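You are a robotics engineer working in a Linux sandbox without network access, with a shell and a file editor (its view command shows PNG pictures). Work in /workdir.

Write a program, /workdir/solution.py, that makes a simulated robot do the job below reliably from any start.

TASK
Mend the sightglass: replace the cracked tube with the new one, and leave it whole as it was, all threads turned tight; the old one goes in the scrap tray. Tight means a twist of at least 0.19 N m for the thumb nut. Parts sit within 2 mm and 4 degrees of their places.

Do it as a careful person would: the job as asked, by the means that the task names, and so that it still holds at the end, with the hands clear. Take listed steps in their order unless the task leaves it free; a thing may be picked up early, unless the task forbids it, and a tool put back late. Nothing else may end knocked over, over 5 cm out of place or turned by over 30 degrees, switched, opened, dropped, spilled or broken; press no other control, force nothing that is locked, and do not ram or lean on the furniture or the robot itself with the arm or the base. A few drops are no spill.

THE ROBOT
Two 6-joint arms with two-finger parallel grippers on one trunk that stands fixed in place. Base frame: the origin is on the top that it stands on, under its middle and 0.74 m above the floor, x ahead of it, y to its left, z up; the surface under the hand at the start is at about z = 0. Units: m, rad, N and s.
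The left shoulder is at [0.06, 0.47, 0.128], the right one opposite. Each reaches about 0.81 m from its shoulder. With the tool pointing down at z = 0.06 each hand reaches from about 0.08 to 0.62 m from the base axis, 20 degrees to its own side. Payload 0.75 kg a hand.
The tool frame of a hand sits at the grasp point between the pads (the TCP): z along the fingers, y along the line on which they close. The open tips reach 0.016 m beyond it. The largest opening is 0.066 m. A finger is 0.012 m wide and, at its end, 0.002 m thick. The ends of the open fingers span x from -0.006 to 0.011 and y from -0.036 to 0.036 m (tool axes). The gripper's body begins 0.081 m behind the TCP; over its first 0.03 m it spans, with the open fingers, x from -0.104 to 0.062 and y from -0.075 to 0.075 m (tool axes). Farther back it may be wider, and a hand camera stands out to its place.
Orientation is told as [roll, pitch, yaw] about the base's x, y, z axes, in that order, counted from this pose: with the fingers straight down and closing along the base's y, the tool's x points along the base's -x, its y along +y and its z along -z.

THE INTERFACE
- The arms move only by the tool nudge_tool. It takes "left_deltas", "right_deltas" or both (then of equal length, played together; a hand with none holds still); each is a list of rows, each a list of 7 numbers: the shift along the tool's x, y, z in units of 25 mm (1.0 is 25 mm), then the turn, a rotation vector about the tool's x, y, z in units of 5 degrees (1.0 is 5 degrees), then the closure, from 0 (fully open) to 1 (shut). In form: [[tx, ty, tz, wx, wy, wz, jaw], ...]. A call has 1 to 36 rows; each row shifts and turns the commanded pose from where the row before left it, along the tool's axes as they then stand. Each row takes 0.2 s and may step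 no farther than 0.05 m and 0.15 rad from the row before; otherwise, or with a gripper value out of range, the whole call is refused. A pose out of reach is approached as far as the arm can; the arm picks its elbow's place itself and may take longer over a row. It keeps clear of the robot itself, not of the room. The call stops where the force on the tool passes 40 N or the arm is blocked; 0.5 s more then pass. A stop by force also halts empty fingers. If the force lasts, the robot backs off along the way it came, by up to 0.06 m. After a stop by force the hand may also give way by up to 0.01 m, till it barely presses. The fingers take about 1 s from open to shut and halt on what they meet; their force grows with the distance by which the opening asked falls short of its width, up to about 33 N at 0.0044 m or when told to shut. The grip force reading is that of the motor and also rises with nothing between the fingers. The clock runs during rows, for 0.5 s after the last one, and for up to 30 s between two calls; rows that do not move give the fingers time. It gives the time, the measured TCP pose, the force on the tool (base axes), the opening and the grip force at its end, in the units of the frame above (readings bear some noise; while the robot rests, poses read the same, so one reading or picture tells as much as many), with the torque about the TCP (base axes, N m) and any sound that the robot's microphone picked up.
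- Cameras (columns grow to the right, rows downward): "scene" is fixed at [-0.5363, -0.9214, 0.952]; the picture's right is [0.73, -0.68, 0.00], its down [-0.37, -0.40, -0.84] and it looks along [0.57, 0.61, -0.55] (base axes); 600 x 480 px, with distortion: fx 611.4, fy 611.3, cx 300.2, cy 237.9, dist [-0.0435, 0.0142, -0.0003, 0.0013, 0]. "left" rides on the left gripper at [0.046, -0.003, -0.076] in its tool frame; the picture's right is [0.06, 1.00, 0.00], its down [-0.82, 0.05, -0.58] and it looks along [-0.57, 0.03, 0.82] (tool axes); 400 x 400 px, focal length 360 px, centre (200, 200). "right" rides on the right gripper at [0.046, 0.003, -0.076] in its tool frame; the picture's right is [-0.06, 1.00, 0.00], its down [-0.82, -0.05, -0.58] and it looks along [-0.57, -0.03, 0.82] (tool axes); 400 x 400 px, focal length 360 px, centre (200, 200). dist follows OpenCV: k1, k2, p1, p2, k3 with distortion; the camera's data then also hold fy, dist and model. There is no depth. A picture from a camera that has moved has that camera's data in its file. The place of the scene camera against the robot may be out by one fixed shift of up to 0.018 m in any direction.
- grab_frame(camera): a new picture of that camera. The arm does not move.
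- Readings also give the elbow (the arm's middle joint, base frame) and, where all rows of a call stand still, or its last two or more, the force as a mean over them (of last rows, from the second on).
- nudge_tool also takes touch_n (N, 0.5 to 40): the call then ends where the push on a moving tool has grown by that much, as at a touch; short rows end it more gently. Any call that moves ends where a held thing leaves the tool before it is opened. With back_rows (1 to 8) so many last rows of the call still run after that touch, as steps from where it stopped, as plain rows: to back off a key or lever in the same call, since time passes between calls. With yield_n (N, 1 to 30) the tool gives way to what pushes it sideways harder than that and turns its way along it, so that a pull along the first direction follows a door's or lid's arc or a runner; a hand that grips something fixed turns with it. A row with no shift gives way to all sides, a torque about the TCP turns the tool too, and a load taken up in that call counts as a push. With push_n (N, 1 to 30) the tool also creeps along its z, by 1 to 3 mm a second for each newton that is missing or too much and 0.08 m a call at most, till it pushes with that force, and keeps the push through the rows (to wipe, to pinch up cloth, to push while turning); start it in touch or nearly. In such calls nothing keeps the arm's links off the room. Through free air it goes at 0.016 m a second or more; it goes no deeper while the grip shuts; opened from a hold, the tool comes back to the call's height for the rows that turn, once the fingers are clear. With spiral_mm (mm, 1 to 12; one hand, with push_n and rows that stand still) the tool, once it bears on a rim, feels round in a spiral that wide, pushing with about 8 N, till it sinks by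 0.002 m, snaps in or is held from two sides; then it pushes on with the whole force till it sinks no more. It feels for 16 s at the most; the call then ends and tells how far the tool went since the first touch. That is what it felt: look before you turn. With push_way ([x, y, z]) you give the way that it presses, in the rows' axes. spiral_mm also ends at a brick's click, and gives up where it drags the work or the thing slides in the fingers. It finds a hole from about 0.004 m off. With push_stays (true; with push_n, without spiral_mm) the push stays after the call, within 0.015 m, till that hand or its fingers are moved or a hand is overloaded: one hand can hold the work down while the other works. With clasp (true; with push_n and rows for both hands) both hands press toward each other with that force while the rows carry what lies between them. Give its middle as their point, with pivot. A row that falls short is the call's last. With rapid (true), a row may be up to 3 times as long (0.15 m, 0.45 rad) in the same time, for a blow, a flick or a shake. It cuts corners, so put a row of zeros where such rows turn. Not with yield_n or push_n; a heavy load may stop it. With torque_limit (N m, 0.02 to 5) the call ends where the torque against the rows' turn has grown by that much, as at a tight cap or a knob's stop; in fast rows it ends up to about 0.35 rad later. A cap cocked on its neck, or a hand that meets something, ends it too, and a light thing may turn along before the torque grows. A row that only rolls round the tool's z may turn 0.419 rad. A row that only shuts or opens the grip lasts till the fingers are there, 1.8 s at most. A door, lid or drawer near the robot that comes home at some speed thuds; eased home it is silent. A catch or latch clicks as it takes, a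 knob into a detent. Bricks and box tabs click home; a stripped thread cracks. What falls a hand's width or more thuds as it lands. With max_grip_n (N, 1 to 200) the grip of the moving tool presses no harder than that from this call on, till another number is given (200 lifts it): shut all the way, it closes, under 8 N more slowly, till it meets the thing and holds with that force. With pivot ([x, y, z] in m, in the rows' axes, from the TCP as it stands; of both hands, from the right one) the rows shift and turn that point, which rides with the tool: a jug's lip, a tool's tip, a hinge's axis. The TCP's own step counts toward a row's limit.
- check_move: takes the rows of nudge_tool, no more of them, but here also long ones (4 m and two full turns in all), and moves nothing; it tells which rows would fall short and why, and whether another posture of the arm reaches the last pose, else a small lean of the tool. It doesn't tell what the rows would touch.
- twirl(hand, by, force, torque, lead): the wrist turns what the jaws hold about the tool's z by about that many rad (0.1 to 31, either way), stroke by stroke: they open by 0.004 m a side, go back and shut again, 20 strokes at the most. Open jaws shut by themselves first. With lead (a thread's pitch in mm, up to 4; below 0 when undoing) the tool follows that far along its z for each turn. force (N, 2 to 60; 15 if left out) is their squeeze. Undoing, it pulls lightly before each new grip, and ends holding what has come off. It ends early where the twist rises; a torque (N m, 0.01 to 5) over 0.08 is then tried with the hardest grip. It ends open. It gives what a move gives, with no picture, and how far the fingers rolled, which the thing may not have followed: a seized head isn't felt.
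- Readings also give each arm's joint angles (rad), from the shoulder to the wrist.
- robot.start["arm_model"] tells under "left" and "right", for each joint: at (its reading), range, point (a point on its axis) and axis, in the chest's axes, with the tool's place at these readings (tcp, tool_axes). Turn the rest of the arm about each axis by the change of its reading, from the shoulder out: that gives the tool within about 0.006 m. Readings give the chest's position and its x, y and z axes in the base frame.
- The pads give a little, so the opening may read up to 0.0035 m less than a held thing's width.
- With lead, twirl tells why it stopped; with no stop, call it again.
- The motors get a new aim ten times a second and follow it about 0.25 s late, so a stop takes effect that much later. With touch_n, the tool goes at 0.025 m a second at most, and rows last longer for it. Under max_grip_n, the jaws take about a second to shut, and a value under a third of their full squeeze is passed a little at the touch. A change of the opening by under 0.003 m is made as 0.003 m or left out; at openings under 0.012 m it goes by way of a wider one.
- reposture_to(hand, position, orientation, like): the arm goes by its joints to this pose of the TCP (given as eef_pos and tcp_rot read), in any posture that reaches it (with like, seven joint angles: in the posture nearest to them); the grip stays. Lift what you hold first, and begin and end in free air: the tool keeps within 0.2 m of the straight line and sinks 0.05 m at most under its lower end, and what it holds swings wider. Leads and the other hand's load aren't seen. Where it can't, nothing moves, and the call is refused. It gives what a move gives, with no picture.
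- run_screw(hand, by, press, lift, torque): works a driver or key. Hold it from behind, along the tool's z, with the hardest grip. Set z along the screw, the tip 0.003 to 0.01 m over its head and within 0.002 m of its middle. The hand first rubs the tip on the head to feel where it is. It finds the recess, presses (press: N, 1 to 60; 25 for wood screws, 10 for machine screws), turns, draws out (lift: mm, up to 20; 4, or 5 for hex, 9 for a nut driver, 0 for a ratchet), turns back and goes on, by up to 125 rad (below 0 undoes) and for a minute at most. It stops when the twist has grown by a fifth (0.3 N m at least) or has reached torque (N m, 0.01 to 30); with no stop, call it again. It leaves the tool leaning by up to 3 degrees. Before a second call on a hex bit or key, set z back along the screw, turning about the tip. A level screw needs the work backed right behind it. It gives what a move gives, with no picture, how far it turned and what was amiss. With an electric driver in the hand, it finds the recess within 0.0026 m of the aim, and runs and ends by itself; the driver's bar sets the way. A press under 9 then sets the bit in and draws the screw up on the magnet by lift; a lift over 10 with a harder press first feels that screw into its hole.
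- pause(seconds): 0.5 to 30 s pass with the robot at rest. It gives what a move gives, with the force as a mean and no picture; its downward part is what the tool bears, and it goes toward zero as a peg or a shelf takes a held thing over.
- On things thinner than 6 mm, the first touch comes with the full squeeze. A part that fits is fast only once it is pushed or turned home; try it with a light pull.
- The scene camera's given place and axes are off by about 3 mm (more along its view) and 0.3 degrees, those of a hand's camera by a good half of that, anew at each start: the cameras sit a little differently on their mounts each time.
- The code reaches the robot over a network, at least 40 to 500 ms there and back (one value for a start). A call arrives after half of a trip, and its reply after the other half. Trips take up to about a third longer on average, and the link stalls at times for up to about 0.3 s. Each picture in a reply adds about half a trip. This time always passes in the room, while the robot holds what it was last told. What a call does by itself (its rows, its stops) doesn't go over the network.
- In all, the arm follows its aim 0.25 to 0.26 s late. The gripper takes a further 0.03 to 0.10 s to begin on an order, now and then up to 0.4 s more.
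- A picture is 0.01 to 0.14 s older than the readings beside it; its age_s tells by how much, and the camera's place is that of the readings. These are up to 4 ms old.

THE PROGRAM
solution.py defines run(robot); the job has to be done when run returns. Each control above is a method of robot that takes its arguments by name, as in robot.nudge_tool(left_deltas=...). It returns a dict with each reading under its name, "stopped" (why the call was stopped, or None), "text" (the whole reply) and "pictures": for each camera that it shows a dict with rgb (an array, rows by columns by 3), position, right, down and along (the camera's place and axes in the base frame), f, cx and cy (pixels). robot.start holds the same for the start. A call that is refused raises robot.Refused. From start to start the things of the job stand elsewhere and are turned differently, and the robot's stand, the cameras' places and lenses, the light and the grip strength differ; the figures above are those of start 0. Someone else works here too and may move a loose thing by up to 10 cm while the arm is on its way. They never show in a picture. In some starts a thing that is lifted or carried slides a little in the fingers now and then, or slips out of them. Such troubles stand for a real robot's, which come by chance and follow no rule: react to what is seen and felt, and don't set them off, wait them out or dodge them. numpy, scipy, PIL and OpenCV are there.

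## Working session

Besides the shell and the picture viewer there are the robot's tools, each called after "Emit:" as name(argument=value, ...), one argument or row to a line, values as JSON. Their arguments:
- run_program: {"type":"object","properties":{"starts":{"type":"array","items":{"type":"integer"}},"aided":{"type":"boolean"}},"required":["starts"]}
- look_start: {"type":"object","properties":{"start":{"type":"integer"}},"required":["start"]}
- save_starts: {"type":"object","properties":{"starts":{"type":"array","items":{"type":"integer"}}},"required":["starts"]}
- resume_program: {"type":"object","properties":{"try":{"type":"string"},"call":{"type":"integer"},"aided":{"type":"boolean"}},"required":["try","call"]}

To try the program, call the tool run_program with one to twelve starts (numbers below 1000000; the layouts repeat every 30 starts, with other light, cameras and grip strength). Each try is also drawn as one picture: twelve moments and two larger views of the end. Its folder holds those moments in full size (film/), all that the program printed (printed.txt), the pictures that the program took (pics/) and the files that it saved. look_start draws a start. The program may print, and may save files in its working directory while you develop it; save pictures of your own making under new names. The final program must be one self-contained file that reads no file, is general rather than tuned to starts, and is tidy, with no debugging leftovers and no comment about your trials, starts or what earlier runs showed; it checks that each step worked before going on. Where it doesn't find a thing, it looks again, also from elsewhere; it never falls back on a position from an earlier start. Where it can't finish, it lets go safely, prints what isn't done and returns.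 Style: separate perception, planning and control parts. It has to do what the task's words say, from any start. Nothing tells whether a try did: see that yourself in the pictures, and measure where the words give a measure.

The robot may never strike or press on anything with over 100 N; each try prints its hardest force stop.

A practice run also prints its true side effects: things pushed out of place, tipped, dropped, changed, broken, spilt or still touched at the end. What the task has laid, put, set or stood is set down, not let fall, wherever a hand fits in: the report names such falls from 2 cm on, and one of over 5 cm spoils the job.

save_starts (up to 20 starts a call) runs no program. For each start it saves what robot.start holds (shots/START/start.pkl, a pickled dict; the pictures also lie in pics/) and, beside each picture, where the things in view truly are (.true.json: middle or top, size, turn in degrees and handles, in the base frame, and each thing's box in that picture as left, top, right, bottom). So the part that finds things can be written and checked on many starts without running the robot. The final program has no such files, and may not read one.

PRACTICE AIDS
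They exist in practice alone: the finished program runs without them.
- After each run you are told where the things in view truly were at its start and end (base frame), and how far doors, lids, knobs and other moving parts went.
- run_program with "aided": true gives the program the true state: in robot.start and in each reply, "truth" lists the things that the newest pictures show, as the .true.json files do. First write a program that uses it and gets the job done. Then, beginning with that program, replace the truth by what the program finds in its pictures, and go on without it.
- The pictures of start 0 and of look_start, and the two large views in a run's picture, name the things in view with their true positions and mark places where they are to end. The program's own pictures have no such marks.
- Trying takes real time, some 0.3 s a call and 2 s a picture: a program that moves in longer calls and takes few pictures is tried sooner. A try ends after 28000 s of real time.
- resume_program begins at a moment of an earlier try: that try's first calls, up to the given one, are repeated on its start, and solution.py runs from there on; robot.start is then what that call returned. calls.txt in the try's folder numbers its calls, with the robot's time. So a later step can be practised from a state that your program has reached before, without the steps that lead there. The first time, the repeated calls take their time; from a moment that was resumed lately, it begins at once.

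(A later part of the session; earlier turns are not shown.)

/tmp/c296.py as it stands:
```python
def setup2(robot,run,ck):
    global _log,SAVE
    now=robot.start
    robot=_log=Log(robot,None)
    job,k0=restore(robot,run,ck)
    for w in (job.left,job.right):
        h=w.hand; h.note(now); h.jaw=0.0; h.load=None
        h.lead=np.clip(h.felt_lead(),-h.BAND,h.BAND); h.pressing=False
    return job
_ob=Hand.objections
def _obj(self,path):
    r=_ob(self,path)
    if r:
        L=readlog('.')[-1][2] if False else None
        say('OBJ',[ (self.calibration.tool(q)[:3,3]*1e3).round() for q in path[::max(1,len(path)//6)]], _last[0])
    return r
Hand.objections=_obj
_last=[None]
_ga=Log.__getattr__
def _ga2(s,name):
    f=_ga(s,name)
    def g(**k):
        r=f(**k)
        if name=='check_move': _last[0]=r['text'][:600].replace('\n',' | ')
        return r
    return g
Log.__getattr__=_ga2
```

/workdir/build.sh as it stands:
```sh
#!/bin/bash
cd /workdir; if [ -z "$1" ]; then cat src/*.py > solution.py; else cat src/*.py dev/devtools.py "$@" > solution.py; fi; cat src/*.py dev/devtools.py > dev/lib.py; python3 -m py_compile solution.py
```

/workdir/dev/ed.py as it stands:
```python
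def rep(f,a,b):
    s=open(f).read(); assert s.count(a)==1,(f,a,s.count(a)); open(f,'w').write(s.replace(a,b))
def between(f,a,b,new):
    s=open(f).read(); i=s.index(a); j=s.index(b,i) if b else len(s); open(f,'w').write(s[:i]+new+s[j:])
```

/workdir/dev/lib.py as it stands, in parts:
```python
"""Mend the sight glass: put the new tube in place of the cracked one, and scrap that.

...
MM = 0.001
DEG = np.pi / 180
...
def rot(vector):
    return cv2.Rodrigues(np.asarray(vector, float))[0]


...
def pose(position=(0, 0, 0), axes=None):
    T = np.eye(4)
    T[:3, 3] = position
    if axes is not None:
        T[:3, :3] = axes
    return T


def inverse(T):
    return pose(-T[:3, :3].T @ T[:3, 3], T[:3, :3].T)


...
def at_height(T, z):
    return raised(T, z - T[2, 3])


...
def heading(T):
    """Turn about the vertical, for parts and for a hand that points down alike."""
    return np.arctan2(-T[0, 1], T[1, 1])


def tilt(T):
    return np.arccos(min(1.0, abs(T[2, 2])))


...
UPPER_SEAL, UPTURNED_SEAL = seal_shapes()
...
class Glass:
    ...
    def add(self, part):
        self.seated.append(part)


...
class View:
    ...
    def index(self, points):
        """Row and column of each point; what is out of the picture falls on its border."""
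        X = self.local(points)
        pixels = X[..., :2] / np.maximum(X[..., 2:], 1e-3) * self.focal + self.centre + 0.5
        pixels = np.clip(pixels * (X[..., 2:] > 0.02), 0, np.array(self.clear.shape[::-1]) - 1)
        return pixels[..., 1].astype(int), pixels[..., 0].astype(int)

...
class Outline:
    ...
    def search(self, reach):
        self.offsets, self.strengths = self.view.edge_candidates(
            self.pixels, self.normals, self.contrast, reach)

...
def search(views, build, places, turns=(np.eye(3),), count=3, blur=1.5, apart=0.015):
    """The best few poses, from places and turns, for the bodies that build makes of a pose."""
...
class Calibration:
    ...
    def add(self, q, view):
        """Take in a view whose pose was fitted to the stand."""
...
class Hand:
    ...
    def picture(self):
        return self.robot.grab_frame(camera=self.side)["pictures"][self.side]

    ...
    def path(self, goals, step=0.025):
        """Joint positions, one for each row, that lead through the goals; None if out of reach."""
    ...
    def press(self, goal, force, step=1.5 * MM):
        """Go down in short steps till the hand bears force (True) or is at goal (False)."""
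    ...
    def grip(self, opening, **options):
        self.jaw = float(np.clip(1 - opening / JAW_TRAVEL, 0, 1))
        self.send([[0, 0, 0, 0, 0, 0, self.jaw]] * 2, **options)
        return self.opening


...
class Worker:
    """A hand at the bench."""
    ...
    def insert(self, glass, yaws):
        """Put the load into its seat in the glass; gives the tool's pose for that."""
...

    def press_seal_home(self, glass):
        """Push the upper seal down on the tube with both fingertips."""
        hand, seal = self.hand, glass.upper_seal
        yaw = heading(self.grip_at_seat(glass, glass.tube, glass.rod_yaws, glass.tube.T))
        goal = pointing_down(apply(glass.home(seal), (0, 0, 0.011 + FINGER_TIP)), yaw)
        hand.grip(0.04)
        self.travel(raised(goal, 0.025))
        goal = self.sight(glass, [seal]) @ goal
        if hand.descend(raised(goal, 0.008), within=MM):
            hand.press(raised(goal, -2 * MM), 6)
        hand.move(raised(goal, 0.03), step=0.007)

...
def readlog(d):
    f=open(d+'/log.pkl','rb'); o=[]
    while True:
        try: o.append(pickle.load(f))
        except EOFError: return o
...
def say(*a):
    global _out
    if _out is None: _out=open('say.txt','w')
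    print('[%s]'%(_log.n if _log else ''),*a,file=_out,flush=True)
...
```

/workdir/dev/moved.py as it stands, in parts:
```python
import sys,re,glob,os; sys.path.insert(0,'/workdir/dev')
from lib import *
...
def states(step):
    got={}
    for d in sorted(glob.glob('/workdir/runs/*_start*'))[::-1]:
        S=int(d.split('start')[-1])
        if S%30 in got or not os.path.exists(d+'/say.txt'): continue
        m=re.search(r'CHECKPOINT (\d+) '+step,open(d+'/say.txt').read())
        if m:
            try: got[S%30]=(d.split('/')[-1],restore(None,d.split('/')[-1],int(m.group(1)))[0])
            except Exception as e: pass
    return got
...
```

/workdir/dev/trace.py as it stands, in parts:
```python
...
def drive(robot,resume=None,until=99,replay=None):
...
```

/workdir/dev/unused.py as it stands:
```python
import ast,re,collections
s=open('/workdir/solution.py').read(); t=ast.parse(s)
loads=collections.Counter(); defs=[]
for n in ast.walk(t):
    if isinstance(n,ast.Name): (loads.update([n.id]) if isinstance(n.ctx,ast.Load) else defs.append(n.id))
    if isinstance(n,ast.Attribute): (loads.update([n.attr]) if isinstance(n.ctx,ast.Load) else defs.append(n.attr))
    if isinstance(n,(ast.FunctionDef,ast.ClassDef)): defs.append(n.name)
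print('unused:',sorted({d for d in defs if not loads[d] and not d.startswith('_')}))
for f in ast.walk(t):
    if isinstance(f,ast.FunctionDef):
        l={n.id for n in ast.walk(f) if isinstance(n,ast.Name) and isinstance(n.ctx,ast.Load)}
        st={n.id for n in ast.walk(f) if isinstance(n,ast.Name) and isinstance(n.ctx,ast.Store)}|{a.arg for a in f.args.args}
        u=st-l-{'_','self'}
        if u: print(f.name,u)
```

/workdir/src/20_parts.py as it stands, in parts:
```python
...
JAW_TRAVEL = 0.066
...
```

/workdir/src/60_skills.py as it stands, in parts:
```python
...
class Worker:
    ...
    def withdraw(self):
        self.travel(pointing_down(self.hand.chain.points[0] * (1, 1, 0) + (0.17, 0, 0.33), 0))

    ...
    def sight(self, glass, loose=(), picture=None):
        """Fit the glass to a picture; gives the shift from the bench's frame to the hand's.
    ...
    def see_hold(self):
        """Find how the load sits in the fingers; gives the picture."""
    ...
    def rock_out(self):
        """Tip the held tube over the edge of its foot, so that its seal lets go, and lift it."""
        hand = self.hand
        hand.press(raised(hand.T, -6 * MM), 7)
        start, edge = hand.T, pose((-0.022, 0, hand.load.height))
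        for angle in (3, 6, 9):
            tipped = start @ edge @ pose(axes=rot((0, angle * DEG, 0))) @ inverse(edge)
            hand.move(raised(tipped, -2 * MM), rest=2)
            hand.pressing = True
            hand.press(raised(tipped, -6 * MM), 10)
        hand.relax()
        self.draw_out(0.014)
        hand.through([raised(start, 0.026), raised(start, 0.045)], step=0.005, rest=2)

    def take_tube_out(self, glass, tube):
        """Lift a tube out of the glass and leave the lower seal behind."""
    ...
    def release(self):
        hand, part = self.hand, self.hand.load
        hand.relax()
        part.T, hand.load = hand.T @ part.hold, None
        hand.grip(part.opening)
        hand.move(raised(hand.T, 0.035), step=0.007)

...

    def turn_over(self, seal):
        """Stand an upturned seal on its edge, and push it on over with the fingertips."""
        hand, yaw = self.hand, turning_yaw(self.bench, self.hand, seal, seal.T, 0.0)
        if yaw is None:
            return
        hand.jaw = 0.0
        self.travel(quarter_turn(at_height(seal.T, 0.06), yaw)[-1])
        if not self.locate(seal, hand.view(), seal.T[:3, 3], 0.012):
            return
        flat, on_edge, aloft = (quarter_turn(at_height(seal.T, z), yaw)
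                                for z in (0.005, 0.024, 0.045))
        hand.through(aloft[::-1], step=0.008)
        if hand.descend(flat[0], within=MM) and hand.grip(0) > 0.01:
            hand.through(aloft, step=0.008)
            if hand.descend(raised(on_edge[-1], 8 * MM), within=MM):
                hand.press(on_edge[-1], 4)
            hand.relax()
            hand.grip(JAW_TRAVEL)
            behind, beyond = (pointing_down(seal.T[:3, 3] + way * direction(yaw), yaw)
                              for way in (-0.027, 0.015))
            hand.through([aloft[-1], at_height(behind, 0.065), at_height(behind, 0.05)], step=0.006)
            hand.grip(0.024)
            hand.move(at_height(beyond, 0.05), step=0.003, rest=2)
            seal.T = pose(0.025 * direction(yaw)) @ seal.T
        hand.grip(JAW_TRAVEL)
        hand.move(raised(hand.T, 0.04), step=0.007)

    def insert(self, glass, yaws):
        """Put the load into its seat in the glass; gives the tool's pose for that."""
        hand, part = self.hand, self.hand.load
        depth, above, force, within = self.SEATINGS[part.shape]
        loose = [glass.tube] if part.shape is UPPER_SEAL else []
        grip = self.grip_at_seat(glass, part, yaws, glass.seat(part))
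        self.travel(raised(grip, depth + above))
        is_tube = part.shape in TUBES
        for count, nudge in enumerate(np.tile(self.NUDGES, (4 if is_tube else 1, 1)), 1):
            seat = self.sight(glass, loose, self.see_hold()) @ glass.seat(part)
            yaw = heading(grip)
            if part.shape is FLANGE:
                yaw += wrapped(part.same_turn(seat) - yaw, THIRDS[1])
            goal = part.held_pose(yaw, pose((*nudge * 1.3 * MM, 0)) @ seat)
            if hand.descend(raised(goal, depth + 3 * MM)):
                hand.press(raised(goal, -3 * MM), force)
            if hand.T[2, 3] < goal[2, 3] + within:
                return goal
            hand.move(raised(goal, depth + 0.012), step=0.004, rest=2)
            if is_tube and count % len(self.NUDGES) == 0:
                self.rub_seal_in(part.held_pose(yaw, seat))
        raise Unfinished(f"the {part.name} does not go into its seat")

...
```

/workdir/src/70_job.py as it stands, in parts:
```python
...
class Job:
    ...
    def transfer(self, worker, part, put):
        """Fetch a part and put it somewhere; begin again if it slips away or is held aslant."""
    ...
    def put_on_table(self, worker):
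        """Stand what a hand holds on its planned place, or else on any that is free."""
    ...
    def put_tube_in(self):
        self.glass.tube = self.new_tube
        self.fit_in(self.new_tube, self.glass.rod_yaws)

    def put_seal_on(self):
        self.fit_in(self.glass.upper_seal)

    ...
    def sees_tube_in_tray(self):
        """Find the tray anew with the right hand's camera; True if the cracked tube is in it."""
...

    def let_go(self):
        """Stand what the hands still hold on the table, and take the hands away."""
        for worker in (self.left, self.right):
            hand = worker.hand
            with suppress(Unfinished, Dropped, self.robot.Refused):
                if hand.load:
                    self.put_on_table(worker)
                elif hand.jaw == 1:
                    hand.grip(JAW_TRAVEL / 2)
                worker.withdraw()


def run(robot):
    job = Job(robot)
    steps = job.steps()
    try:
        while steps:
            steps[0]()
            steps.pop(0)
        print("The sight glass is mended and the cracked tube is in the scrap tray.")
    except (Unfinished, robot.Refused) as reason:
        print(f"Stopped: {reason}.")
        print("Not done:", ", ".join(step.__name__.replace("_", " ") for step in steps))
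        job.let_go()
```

```bash
cd /workdir && cat > /tmp/yawstat.py <<'EOF'
import sys,re,glob,os,pickle; sys.path.insert(0,'/workdir/dev')
from lib import *
rows=[]; seen=set()
for d in sorted(glob.glob('/workdir/runs/*_start*'))[::-1]:
    if not os.path.exists(d+'/say.txt') or not os.path.exists(d+'/log.pkl'): continue
    t=open(d+'/say.txt').read()
    if '===== find_glass' not in t or '===== put_flange_on' not in t or 'TRUE' not in t: continue
    S=d.split('start')[-1]
    if S in seen: continue
    seen.add(S)
    a=t[t.index('===== put_tube_in'):t.index('===== put_seal_on')]; b=t[t.index('===== put_seal_on'):t.index('===== put_flange_on')]
    try: L=readlog(d)
    except Exception: continue
    def tr(n):
        for k in range(n,0,-1):
            T=L[k][2].get('truth') if isinstance(L[k][2],dict) else None
            if T and L[k][0]=='grab_frame': return T
    out=[d.split('/')[-1]]
    for seg,kind in ((a,0),(b,1)):
        pr=re.findall(r'\[(\d+)\] press  \w+ .*?miss \[(.*?)\]',seg); ins=re.search(r'\[(\d+)\] insert',seg)
        if not pr or not ins: out+=[None,None,None]; continue
        pr=[p for p in pr if int(p[0])<=int(ins.group(1))]
        T=tr(int(pr[0][0])) or []
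        tube=[x for x in T if x['name']=='new tube']; se=sorted([x for x in T if 'seal' in x['name'] and x['centre'][2]>0.04],key=lambda x:x['centre'][2])
        if not tube or not se or (kind and se[-1]['centre'][2]<0.1): out+=[None,len(pr),None]; continue
        rel=(tube[0]['yaw']-se[-1 if kind else 0]['yaw']+15)%30-15
        out+=[rel,len(pr),round(float(pr[-1][1].split()[2])-3,1)]
    out.append('press_seal_home' in b); rows.append(out)
    if len(rows)>=110: break
for kind in (0,1):
    print('tube' if not kind else 'seal')
    for lo,hi in ((0,3),(3,6),(6,9),(9,12),(12,16)):
        R=[r for r in rows if r[1+3*kind] is not None and lo<=abs(r[1+3*kind])<hi]
        print(lo,hi,len(R),'presses',sorted(r[2+3*kind] for r in R),'z',np.round(np.percentile([r[3+3*kind] for r in R],[0,50,100]),1) if R else '', sum(r[-1] for r in R) if kind else '')
EOF
python3 /tmp/yawstat.py
```

```text
tube
0 3 21 presses [1, 1, 1, 1, 1, 1, 1, 1, 1, 1, 1, 1, 1, 1, 1, 1, 1, 1, 1, 1, 2] z [0.1 0.5 0.9] 
3 6 22 presses [1, 1, 1, 1, 1, 1, 1, 1, 1, 1, 1, 1, 1, 1, 1, 1, 1, 1, 1, 1, 1, 2] z [0.1 0.6 1. ] 
6 9 14 presses [1, 1, 1, 1, 1, 1, 1, 1, 1, 1, 1, 1, 1, 2] z [0.1 0.6 0.9] 
9 12 24 presses [1, 1, 1, 1, 1, 1, 1, 1, 1, 1, 1, 1, 1, 1, 1, 1, 1, 1, 1, 1, 1, 1, 1, 2] z [0.1 0.7 1.1] 
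12 16 27 presses [1, 1, 1, 1, 1, 1, 1, 1, 1, 1, 1, 1, 1, 1, 1, 1, 1, 1, 1, 1, 1, 1, 1, 1, 2, 2, 2] z [0.3 0.7 0.9] 
seal
0 3 18 presses [1, 1, 1, 1, 1, 1, 1, 1, 1, 1, 1, 1, 1, 1, 1, 1, 1, 1] z [-1.2  0.3  2.8] 1
3 6 22 presses [1, 1, 1, 1, 1, 1, 1, 1, 1, 1, 1, 1, 1, 1, 1, 1, 1, 1, 1, 1, 1, 1] z [-1.1  1.8  4.2] 7
6 9 16 presses [1, 1, 1, 1, 1, 1, 1, 1, 1, 1, 1, 1, 1, 1, 1, 1] z [-1.2  1.4  4.3] 3
9 12 29 presses [1, 1, 1, 1, 1, 1, 1, 1, 1, 1, 1, 1, 1, 1, 1, 1, 1, 1, 1, 1, 1, 1, 1, 1, 1, 1, 1, 1, 1] z [-2.   0.5  3.7] 4
12 16 25 presses [1, 1, 1, 1, 1, 1, 1, 1, 1, 1, 1, 1, 1, 1, 1, 1, 1, 1, 1, 1, 1, 1, 1, 2, 5] z [-1.5  1.7  3.7] 3
```

```bash
cd /workdir && python3 - <<'EOF'
import sys; sys.path.insert(0,'dev')
from ed import *
P='src/40_planning.py'; S='src/60_skills.py'; J='src/70_job.py'; F='src/35_finding.py'; Q='src/20_parts.py'
rep(S,"        for angle in (3, 6, 9):\n            tipped = start @ edge @ pose(axes=rot((0, angle * DEG, 0))) @ inverse(edge)",
"        for angle in np.arange(3 * DEG, 11.9 * DEG - tilt(start), 3 * DEG):\n            tipped = start @ edge @ pose(axes=rot((0, angle, 0))) @ inverse(edge)")
rep(S,'''        for count, nudge in enumerate(np.tile(self.NUDGES, (4 if is_tube else 1, 1)), 1):
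            seat = self.sight(glass, loose, self.see_hold()) @ glass.seat(part)
            yaw = heading(grip)
''','''        twists = np.array([0, 7, -7, 0] if is_tube else [0]) * DEG
        for count, (twist, nudge) in enumerate(product(twists, self.NUDGES), 1):
            seat = self.sight(glass, loose, self.see_hold()) @ glass.seat(part)
            yaw = heading(grip) + twist
''')
rep(S,'''    def turn_over(self, seal):''','''    def set_down_here(self):
        """Lower the load straight down till it stands on something, and let go."""
        self.hand.press(at_height(self.hand.T, 0.015), 4, step=3 * MM)
        self.release()

    def turn_over(self, seal):''')
between(J,'    def let_go(self):','def run(robot):','''    def let_go(self):
        """Stand what the hands still hold on the table, and take the hands away."""
        troubles = Unfinished, Dropped, self.robot.Refused
        for worker in (self.left, self.right):
            hand = worker.hand
            with suppress(*troubles):
                if hand.load:
                    self.put_on_table(worker)
            with suppress(*troubles):
                if hand.load:
                    worker.set_down_here()
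                elif hand.jaw == 1:
                    hand.grip(JAW_TRAVEL / 2)
                worker.withdraw()


''')
EOF
cat > /tmp/t296.py <<'EOF'
import re
def run(robot):
    S=int(os.getcwd().split('start')[-1])
    try:
        if S==296:
            job=setup2(robot,'145_start296',453); job.glass.upper_seal.T=pose((-0.076,0.057,0)); job.put_seal_on()
        if S==295:
            job=setup2(robot,'145_start295',909); job.old_tube.T=pose((0.113+0.003,0.009+0.003,0))
            for _ in range(4):
                job.transfer(job.right,job.old_tube,job.put_in_tray)
                if job.sees_tube_in_tray(): print('in tray'); break
            job.right.withdraw()
        if S==285:
            job=setup2(robot,'145_start285',274); job.take_tube_out(); job.put_tube_in()
    except Exception as e:
        import traceback; print(traceback.format_exc()[-900:])
    print(''.join(l[:130].rstrip()+'\n' for l in open('say.txt') if re.search('OBJ|NOTE|grasp|!!|insert|release|locate|seated',l))[:3500])
EOF
./build.sh dev/trace.py /tmp/c296.py /tmp/t296.py; sed -n 850,866p runs/144_start295/calls.txt | tr '\n' ';'
```

```text
850 1471.9 s nudge_tool;851 1472.2 s grab_frame;852 1472.9 s check_move;853 1475.2 s nudge_tool;854 1475.5 s grab_frame;855 1476.2 s check_move;856 1476.5 s check_move;857 1480.7 s nudge_tool;858 1480.9 s grab_frame;859 1482.4 s check_move;860 1482.6 s check_move;861 1486.4 s nudge_tool;862 1486.6 s grab_frame;863 1488.4 s check_move;864 1490.1 s nudge_tool;865 1490.4 s check_move;866 1498.0 s nudge_tool;
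```

Emit:
resume_program(
  try="144_start296",
  call=422,
)

```text
start 296: the program ran to its end; ended at 873 s after 79 calls; force stops 0; side effects: none; picture: runs/156_start296/film.png
truly, at the start (base frame, m): new tube middle [0.128, 0.221, 0.038], turned -178.0 degrees; top flange middle [0.12, 0.06, 0.152], turned -90.0 degrees; thumb nut middle [0.164, 0.06, 0.164], turned -90.0 degrees; thumb nut middle [0.098, 0.098, 0.164], turned -90.0 degrees; thumb nut middle [0.098, 0.022, 0.164], turned -90.0 degrees; cracked tube middle [0.12, 0.06, 0.099], turned -90.0 degrees; scrap tray top [0.197, -0.144, 0.004], turned -94.0 degrees; leaflet middle [0.346, 0.306, 0.133], turned -76.0 degrees
truly, at the end (base frame, m): rubber seal middle [0.12, 0.059, 0.063], turned -84.0 degrees; new tube middle [0.12, 0.06, 0.099], turned -175.0 degrees; rubber seal middle [0.12, 0.059, 0.134], turned -103.0 degrees; top flange middle [-0.003, 0.237, 0.017], turned -89.0 degrees; thumb nut middle [0.168, 0.274, 0.018], turned -32.0 degrees; cracked tube middle [0.254, -0.017, 0.038], turned -105.0 degrees; scrap tray top [0.197, -0.144, 0.004], turned -94.0 degrees; scrap tray middle [0.197, -0.144, 0.02], turned -94.0 degrees; leaflet middle [0.346, 0.306, 0.133], turned -76.0 degrees; can bell middle [-0.15, 0.04, 0.015], turned -77.0 degrees
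[457] locate ['upper seal'] True t751 p [-114.92   48.09  101.89] yaw166  w65.8 Fz-1 Tz-0.02
[468] grasp ['upper seal'] True t771 p [-82.44  38.34  22.52] yaw165  w6.9 Fz-0 Tz-0.05
[471] NOTE near miss -3 at 3/49 ends 1 41 hover
[491] release   t809 p [ 81.79 180.21  54.58] yaw135  w22.4 Fz-8 Tz-0.04
[496] locate ['upper seal'] True t819 p [104.04 207.38 113.13] yaw-0  w65.8 Fz0 Tz-0.02
[507] grasp ['upper seal'] True t839 p [108.31 213.09  23.81] yaw0  w6.9 Fz-1 Tz0.04
[528] insert   t868 p [139.54  80.1  153.71] yaw-30  w6.0 Fz8 Tz-0.06
[531] release   t872 p [139.39  80.27 188.49] yaw-30  w22.0 Fz-6 Tz0.01
[532] CENTRE sees_seated upper seal [ -0.02  -0.77 128.87] 0.81/165 handz 188.5 Fz-6
[532]  seated upper seal True 0.81
```

Emit:
resume_program(
  try="144_start285",
  call=272,
)

```text
start 285: the program ran to its end; ended at 744 s after 90 calls; force stops 0; side effects: none; picture: runs/157_start285/film.png
truly, at the start (base frame, m): new tube middle [0.248, 0.438, 0.038], turned 176.0 degrees; top flange middle [0.17, 0.11, 0.152], turned -90.0 degrees; thumb nut middle [0.214, 0.11, 0.164], turned -90.0 degrees; thumb nut middle [0.148, 0.148, 0.164], turned -90.0 degrees; thumb nut middle [0.148, 0.072, 0.164], turned -90.0 degrees; cracked tube middle [0.17, 0.11, 0.099], turned -90.0 degrees; scrap tray top [0.086, -0.194, 0.004], turned -64.0 degrees; leaflet middle [0.437, 0.276, 0.133], turned -108.0 degrees
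truly, at the end (base frame, m): 
[289] grasp ['cracked tube'] True t612 p [158.94  91.97 138.88] yaw60  w42.8 Fz1 Tz0.01
[322] release   t668 p [197.46 -50.02 107.17] yaw15  w55.8 Fz-4 Tz0.02
[327] locate ['new tube'] True t680 p [253.51 431.42 144.02] yaw75  w65.9 Fz3 Tz-0.01
[334] grasp ['new tube'] True t694 p [252.94 432.64  74.87] yaw75  w41.8 Fz1 Tz0.04
[354] insert   t730 p [167.57 109.97 136.9 ] yaw-0  w41.8 Fz17 Tz0.05
[363] release   t743 p [167.   111.36 172.25] yaw-0  w57.6 Fz-5 Tz-0.02
[364] CENTRE sees_seated new tube [-0.05  0.19 61.84] 0.70/303 handz 172.3 Fz-5
[364]  seated new tube True 0.70
```

Emit:
resume_program(
  try="144_start295",
  call=861,
)

```text
start 295: the program ran to its end; ended at 1560 s after 46 calls; force stops 0; side effects: none; picture: runs/158_start295/film.png
truly, at the start (base frame, m): new tube middle [0.292, 0.306, 0.038], turned 10.0 degrees; top flange middle [0.22, 0.11, 0.152], turned -90.0 degrees; thumb nut middle [0.264, 0.11, 0.164], turned -90.0 degrees; thumb nut middle [0.198, 0.148, 0.164], turned -90.0 degrees; thumb nut middle [0.198, 0.072, 0.164], turned -90.0 degrees; cracked tube middle [0.22, 0.11, 0.099], turned -90.0 degrees; scrap tray top [0.213, -0.079, 0.004], turned -85.0 degrees; leaflet middle [0.503, 0.311, 0.133], turned -85.0 degrees
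truly, at the end (base frame, m): new tube middle [0.22, 0.11, 0.099], turned -18.0 degrees; top flange middle [0.221, 0.109, 0.152], turned -90.0 degrees; thumb nut middle [0.264, 0.11, 0.164], turned -125.0 degrees; thumb nut middle [0.198, 0.148, 0.164], turned -48.0 degrees; thumb nut middle [0.198, 0.072, 0.164], turned -35.0 degrees; cracked tube middle [0.214, -0.077, 0.042], turned -122.0 degrees; leaflet middle [0.503, 0.311, 0.133], turned -85.0 degrees
in tray
[913] locate ['cracked tube'] True t1490 p [117.22   9.27 149.65] yaw-60  w66.0 Fz-1 Tz0.02
[923] grasp ['cracked tube'] True t1508 p [112.99  15.86  76.  ] yaw-60  w41.6 Fz1 Tz0.01
[948] release   t1544 p [214.34 -71.36 110.43] yaw-75  w55.4 Fz-7 Tz0.02
```

Emit:
resume_program(
  try="144_start285",
  call=285,
)

```text
start 285: the program ran to its end; ended at 759 s after 86 calls; force stops 0; side effects: none; picture: runs/159_start285/film.png
truly, at the start (base frame, m): new tube middle [0.248, 0.438, 0.038], turned 176.0 degrees; top flange middle [0.17, 0.11, 0.152], turned -90.0 degrees; thumb nut middle [0.214, 0.11, 0.164], turned -90.0 degrees; thumb nut middle [0.148, 0.148, 0.164], turned -90.0 degrees; thumb nut middle [0.148, 0.072, 0.164], turned -90.0 degrees; cracked tube middle [0.17, 0.11, 0.099], turned -90.0 degrees; scrap tray top [0.086, -0.194, 0.004], turned -64.0 degrees; leaflet middle [0.437, 0.276, 0.133], turned -108.0 degrees
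truly, at the end (base frame, m): 
[287] grasp ['cracked tube'] True t629 p [166.08  88.53 134.21] yaw61  w41.8 Fz8 Tz0.04
[317] release   t680 p [197.65 -50.62 104.68] yaw30  w55.4 Fz-5 Tz-0.01
[322] locate ['new tube'] True t692 p [251.49 431.7  145.6 ] yaw90  w65.5 Fz0 Tz0.07
[332] grasp ['new tube'] True t712 p [252.67 433.36  75.06] yaw90  w42.5 Fz-0 Tz-0.03
[354] insert   t752 p [168.33 109.93 135.68] yaw-1  w42.5 Fz17 Tz0.01
[359] release   t758 p [168.86 110.71 171.28] yaw-1  w57.6 Fz-5 Tz0.01
[360] CENTRE sees_seated new tube [ 0.46 -0.29 61.98] 0.72/316 handz 171.3 Fz-5
[360]  seated new tube True 0.72
```

```bash
cd /workdir && cat > /tmp/force.py <<'EOF'
_tg=table_grips; _done=set()
def table_grips(part):
    G=_tg(part)
    if part in _done or part.shape is UPPER_SEAL or part.toppled: return G
    return [T for T in G if abs(tilt(T)/DEG-LEAN)<3]
_gr=Worker.grasp
def _grasp(self,part,grip):
    r=_gr(self,part,grip)
    if r and tilt(grip)>40*DEG: _done.add(part); say('NOTE lean',tilt(grip)/DEG)
    return r
Worker.grasp=_grasp
LEAN=45
EOF
./build.sh dev/trace.py /tmp/c296.py /tmp/force.py /tmp/t296.py
```

```text
(no output)
```

Emit:
resume_program(
  try="144_start295",
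  call=861,
)

```text
start 295: the program ran to its end; ended at 1558 s after 45 calls; force stops 0; side effects: none; picture: runs/160_start295/film.png
truly, at the start (base frame, m): new tube middle [0.292, 0.306, 0.038], turned 10.0 degrees; top flange middle [0.22, 0.11, 0.152], turned -90.0 degrees; thumb nut middle [0.264, 0.11, 0.164], turned -90.0 degrees; thumb nut middle [0.198, 0.148, 0.164], turned -90.0 degrees; thumb nut middle [0.198, 0.072, 0.164], turned -90.0 degrees; cracked tube middle [0.22, 0.11, 0.099], turned -90.0 degrees; scrap tray top [0.213, -0.079, 0.004], turned -85.0 degrees; leaflet middle [0.503, 0.311, 0.133], turned -85.0 degrees
truly, at the end (base frame, m): new tube middle [0.22, 0.11, 0.099], turned -18.0 degrees; top flange middle [0.221, 0.109, 0.152], turned -90.0 degrees; thumb nut middle [0.264, 0.11, 0.164], turned -125.0 degrees; thumb nut middle [0.198, 0.148, 0.164], turned -48.0 degrees; thumb nut middle [0.198, 0.072, 0.164], turned -35.0 degrees; cracked tube middle [0.216, -0.077, 0.042], turned -123.0 degrees; leaflet middle [0.503, 0.311, 0.133], turned -85.0 degrees
in tray
[913] locate ['cracked tube'] True t1492 p [131.47 -42.23 126.41] yaw105  w66.0 Fz0 Tz-0.04
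[924] grasp ['cracked tube'] True t1512 p [115.77   8.92  73.3 ] yaw105  w42.9 Fz4 Tz-0.08
[924] NOTE lean 45.00000000000001
[948] release   t1547 p [218.56 -78.93 112.21] yaw90  w55.9 Fz-6 Tz-0.23
```

```bash
cd /workdir && cat > /tmp/force2.py <<'EOF'
import re
def run(robot):
    global LEAN
    LEAN=45 if int(os.getcwd().split('start')[-1])%2 else 55
    drive(robot)
    print(''.join(l[:110].rstrip()+'\n' for l in open('say.txt') if re.search('FAILED|NOTE|!!',l))[:2500])
EOF
./build.sh dev/trace.py /tmp/force.py /tmp/force2.py
```

```text
(no output)
```

Emit:
run_program(
  starts=[3,8],
  aided=true,
)

```text
start 3: the program ran to its end; ended at 1862 s after 1088 calls; force stops 0; side effects: none; picture: runs/161_start3/film.png
truly, at the start (base frame, m): new tube middle [0.051, 0.316, 0.038], turned 94.0 degrees; top flange middle [0.17, 0.11, 0.152], turned -90.0 degrees; thumb nut middle [0.214, 0.11, 0.164], turned -90.0 degrees; thumb nut middle [0.148, 0.148, 0.164], turned -90.0 degrees; thumb nut middle [0.148, 0.072, 0.164], turned -90.0 degrees; cracked tube middle [0.17, 0.11, 0.099], turned -90.0 degrees; scrap tray top [0.336, -0.1, 0.004], turned -111.0 degrees; leaflet middle [0.422, 0.431, 0.133], turned -75.0 degrees
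truly, at the end (base frame, m): new tube middle [0.17, 0.11, 0.099], turned -55.0 degrees; rubber seal middle [0.17, 0.11, 0.134], turned -132.0 degrees; top flange middle [0.171, 0.11, 0.152], turned -90.0 degrees; thumb nut middle [0.214, 0.11, 0.164], turned 124.0 degrees; thumb nut middle [0.148, 0.148, 0.164], turned 141.0 degrees; thumb nut middle [0.148, 0.072, 0.164], turned -30.0 degrees; cracked tube middle [0.341, -0.095, 0.042], turned -133.0 degrees; scrap tray top [0.336, -0.1, 0.004], turned -111.0 degrees; leaflet middle [0.422, 0.431, 0.133], turned -75.0 degrees
[365] NOTE lean 45.0
[498] NOTE lean 44.99999999999998
[577] NOTE lean 44.999999999999986
[675] NOTE lean 44.99999999999998
[764] NOTE lean 45.0000000000002
[1055] NOTE lean 44.99999999999975

start 8: the program ran to its end; ended at 1988 s after 1108 calls; force stops 0; side effects: none; picture: runs/161_start8/film.png
truly, at the start (base frame, m): new tube middle [0.337, 0.201, 0.038], turned -148.0 degrees; top flange middle [0.17, 0.11, 0.152], turned -90.0 degrees; thumb nut middle [0.214, 0.11, 0.164], turned -90.0 degrees; thumb nut middle [0.148, 0.148, 0.164], turned -90.0 degrees; thumb nut middle [0.148, 0.072, 0.164], turned -90.0 degrees; cracked tube middle [0.17, 0.11, 0.099], turned -90.0 degrees; scrap tray top [0.267, -0.105, 0.004], turned -116.0 degrees; leaflet middle [0.509, 0.208, 0.133], turned -91.0 degrees
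truly, at the end (base frame, m): rubber seal middle [0.17, 0.11, 0.063], turned -90.0 degrees; new tube middle [0.17, 0.11, 0.099], turned 122.0 degrees; rubber seal middle [0.17, 0.11, 0.134], turned -75.0 degrees; top flange middle [0.17, 0.11, 0.152], turned -90.0 degrees; thumb nut middle [0.214, 0.11, 0.164], turned -98.0 degrees; thumb nut middle [0.148, 0.148, 0.164], turned -53.0 degrees; thumb nut middle [0.148, 0.072, 0.164], turned -142.0 degrees; cracked tube middle [0.267, -0.102, 0.042], turned -165.0 degrees; leaflet middle [0.509, 0.208, 0.133], turned -91.0 degrees
[351] NOTE lean 54.99999999999999
[478] NOTE lean 55.000000000001144
[561] NOTE lean 55.00000000000029
[652] NOTE lean 55.00000000000064
[657]   hold thumb nut [-1.67 -0.15  4.74  0.08 -0.18 -0.  ] NOTE slid
[746] NOTE lean 55.000000000000334
[1018] NOTE lean 55.00000000000064
[1023]   hold cracked tube [-3.78  1.25  5.25 -0.26  0.01  0.  ] NOTE slid
[1041] NOTE near miss 6 at 24/81 ends 24 51 hover
```

```bash
cd /workdir && ./build.sh && awk 'length>100{print FILENAME":"FNR": "$0}' src/*.py; python3 dev/unused.py; grep -n "truth\|pickle\|say(" solution.py; diff dev/solution_v5.py solution.py
```

```text
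src/35_finding.py:136:     """A body that fits better than the tube does, leaning with its foot near the tube's; or None."""
unused: []
278c278
< NEW_TUBE, OLD_TUBE = tube_shape(True), tube_shape(False)
---
> NEW_TUBE, OLD_TUBE = TUBES = tube_shape(True), tube_shape(False)
818a819,829
> def find_leaning(view, tube, screens):
>     """A body that fits better than the tube does, leaning with its foot near the tube's; or None."""
>     places = grid(tube.T[:3, 3] + (0, 0, 6 * MM), 8 * MM, 4 * MM)
>     turns = [rot(lean) for lean in grid(0, 28 * DEG, 4 * DEG)]
>     found = []
>     for _, T in search([view], lambda T: [Body(tube.shape, T)], places, turns, apart=6 * MM):
>         found.append(Body(tube.shape, T, spread(4 * MM, (4 * DEG, 4 * DEG, 0))))
>         fit([view], found[-1:], 8.0, screens=screens)
>     return surest(found, max(SURE, tube.support + 0.1))
> 
> 
949,952c960,963
<         """How often a hand has met something on its way down to about this pose."""
<         steps = (gap(snag, T) for snag in self.snags)
<         return sum(np.linalg.norm(step[:3]) < 0.01 and np.linalg.norm(step[3:]) < 40 * DEG
<                    for step in steps)
---
>         """How often a hand has not got through to about this pose; the very pose counts twice."""
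>         steps = [gap(snag, T) for snag in self.snags]
>         return sum(np.linalg.norm(step[:3]) < 0.01 and np.linalg.norm(step[3:]) < angle * DEG
>                    for step in steps for angle in (5, 40))
964,965c975,979
< def routes(bench, hand, goal, lift):
<     """Ways to goal, by lift higher than what is in the way asks for: direct, then detours."""
---
> def routes(bench, hand, goal, lift, trail):
>     """Ways to goal, by lift higher than what is in the way asks for: direct, then detours.
> 
>     The last of them first go back along the hand's trail, which leads out of a tight corner.
>     """
977,980c991,999
<     for margin, radius in product((0.014, 0.004), (np.inf, 0.3, 0.24, 0.18)):
<         stations = [hand.T]
<         for corner in (hand.drawn_in(hand.T, radius), hand.drawn_in(goal, radius), goal):
<             corner = at_height(corner, hand.T[2, 3])
---
>     counts = sorted({min(count, len(trail)) for count in (0, 3, 8, 16)})
>     for count, margin, radius in product(counts, (0.014, 0.004), (np.inf, 0.3, 0.24, 0.18)):
>         back = trail[::-1][:count]
>         if not all(room(T) > 2 * MM for T in back):
>             return
>         start = back[-1] if back else hand.T
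>         stations = [start]
>         for corner in (hand.drawn_in(start, radius), hand.drawn_in(goal, radius), goal):
>             corner = at_height(corner, start[2, 3])
984c1003
<         needs[0], needs[-1] = max(needs[0], hand.T[2, 3]), max(needs[-1], goal[2, 3])
---
>         needs[0], needs[-1] = max(needs[0], start[2, 3]), max(needs[-1], goal[2, 3])
990c1009
<             yield way + [goal]
---
>             yield back + way + [goal]
1028,1029c1047,1048
<     leans = np.array([0, -15, -30, 20, 35]) * DEG
<     return [part.grip_pose(yaw, lean=lean) for lean in leans for yaw in yaws]
---
>     leans = [0, -15, -30, 20, 35] + ([] if part.shape is UPPER_SEAL else [-45, -55])
>     return [part.grip_pose(yaw, lean=lean * DEG) for lean in leans for yaw in yaws]
1511a1531
>         self.trail = []
1519,1521c1539,1543
<             paths = (hand.path(way) for way in routes(self.bench, hand, goal, stops * 0.035))
<             path = next((path for path in paths if path and not hand.objections(path)), None)
<             if path is None:
---
>             for way in routes(self.bench, hand, goal, stops * 0.035, self.trail):
>                 path = hand.path(way)
>                 if path and not hand.objections(path):
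>                     break
>             else:
1522a1545
>             trail, self.trail = self.trail, []
1523a1547
>                 self.trail = (trail + way)[-16:]
1692c1716,1720
<             self.travel(above)
---
>             try:
>                 self.travel(above)
>             except Unreachable:
>                 self.bench.snags.append(grip)
>                 continue
1718a1747
>         """Grip a part that sits in the glass; a tube that leans is gripped along its own axis."""
1724,1726c1753,1763
<             shift = self.sight(glass, [part])
<             part.T = shift @ part.T
<             if self.grasp(part, part.grip_pose(heading(grip))):
---
>             picture = hand.picture()
>             part.T = self.sight(glass, [part], picture) @ part.T
>             grip = part.grip_pose(heading(grip))
>             doubtful = part.shape in TUBES and part.support < 0.65
>             leaning = doubtful and find_leaning(hand.view(picture), part, [glass.stand])
>             if leaning:
>                 part.T = leaning.T
>                 grips = [part.T @ part.grip_pose(yaw, np.eye(4)) for yaw in ANY_YAW]
>                 grip = self.best_of(part, grips, [glass.lower_seal], 0.06)
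>                 self.travel(grip @ pose((0, 0, -0.06)))
>             if self.grasp(part, grip):
1728a1766,1767
>             if leaning:
>                 part.T = glass.seat(part)
1747,1748c1786,1787
<         for angle in (3, 6, 9):
<             tipped = start @ edge @ pose(axes=rot((0, angle * DEG, 0))) @ inverse(edge)
---
>         for angle in np.arange(3 * DEG, 11.9 * DEG - tilt(start), 3 * DEG):
>             tipped = start @ edge @ pose(axes=rot((0, angle, 0))) @ inverse(edge)
1801a1841,1845
>     def set_down_here(self):
>         """Lower the load straight down till it stands on something, and let go."""
>         self.hand.press(at_height(self.hand.T, 0.015), 4, step=3 * MM)
>         self.release()
> 
1836,1837c1880,1882
<         is_tube = part.shape in (OLD_TUBE, NEW_TUBE)
<         for count, nudge in enumerate(np.tile(self.NUDGES, (4 if is_tube else 1, 1)), 1):
---
>         is_tube = part.shape in TUBES
>         twists = np.array([0, 7, -7, 0] if is_tube else [0]) * DEG
>         for count, (twist, nudge) in enumerate(product(twists, self.NUDGES), 1):
1839c1884
<             yaw = heading(grip)
---
>             yaw = heading(grip) + twist
2104c2149,2151
<         elif part.shape in (UPPER_SEAL, NUT):
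---
>         elif part.shape is UPPER_SEAL:
>             worker.take_from_glass(glass, part, ANY_YAW, 0.021)
>         elif part.shape is NUT:
2244a2292
>         troubles = Unfinished, Dropped, self.robot.Refused
2247c2295
<             with suppress(Unfinished, Dropped, self.robot.Refused):
---
>             with suppress(*troubles):
2249a2298,2300
>             with suppress(*troubles):
>                 if hand.load:
>                     worker.set_down_here()
```

```bash
cd /workdir && sed -i 's/"""A body that fits better than the tube does, leaning with its foot near the tube.s; or None."""/"""A leaning body with its foot near the tube'"'"'s, if one fits better than the tube; or None."""/' src/35_finding.py && ./build.sh && awk 'length>100' solution.py; cp solution.py dev/solution_v6.py; rm -rf dev/src_v6; cp -r src dev/src_v6; md5sum solution.py
```

```text
89ab76f9ac195f20559c9977602f3aa5  solution.py
```

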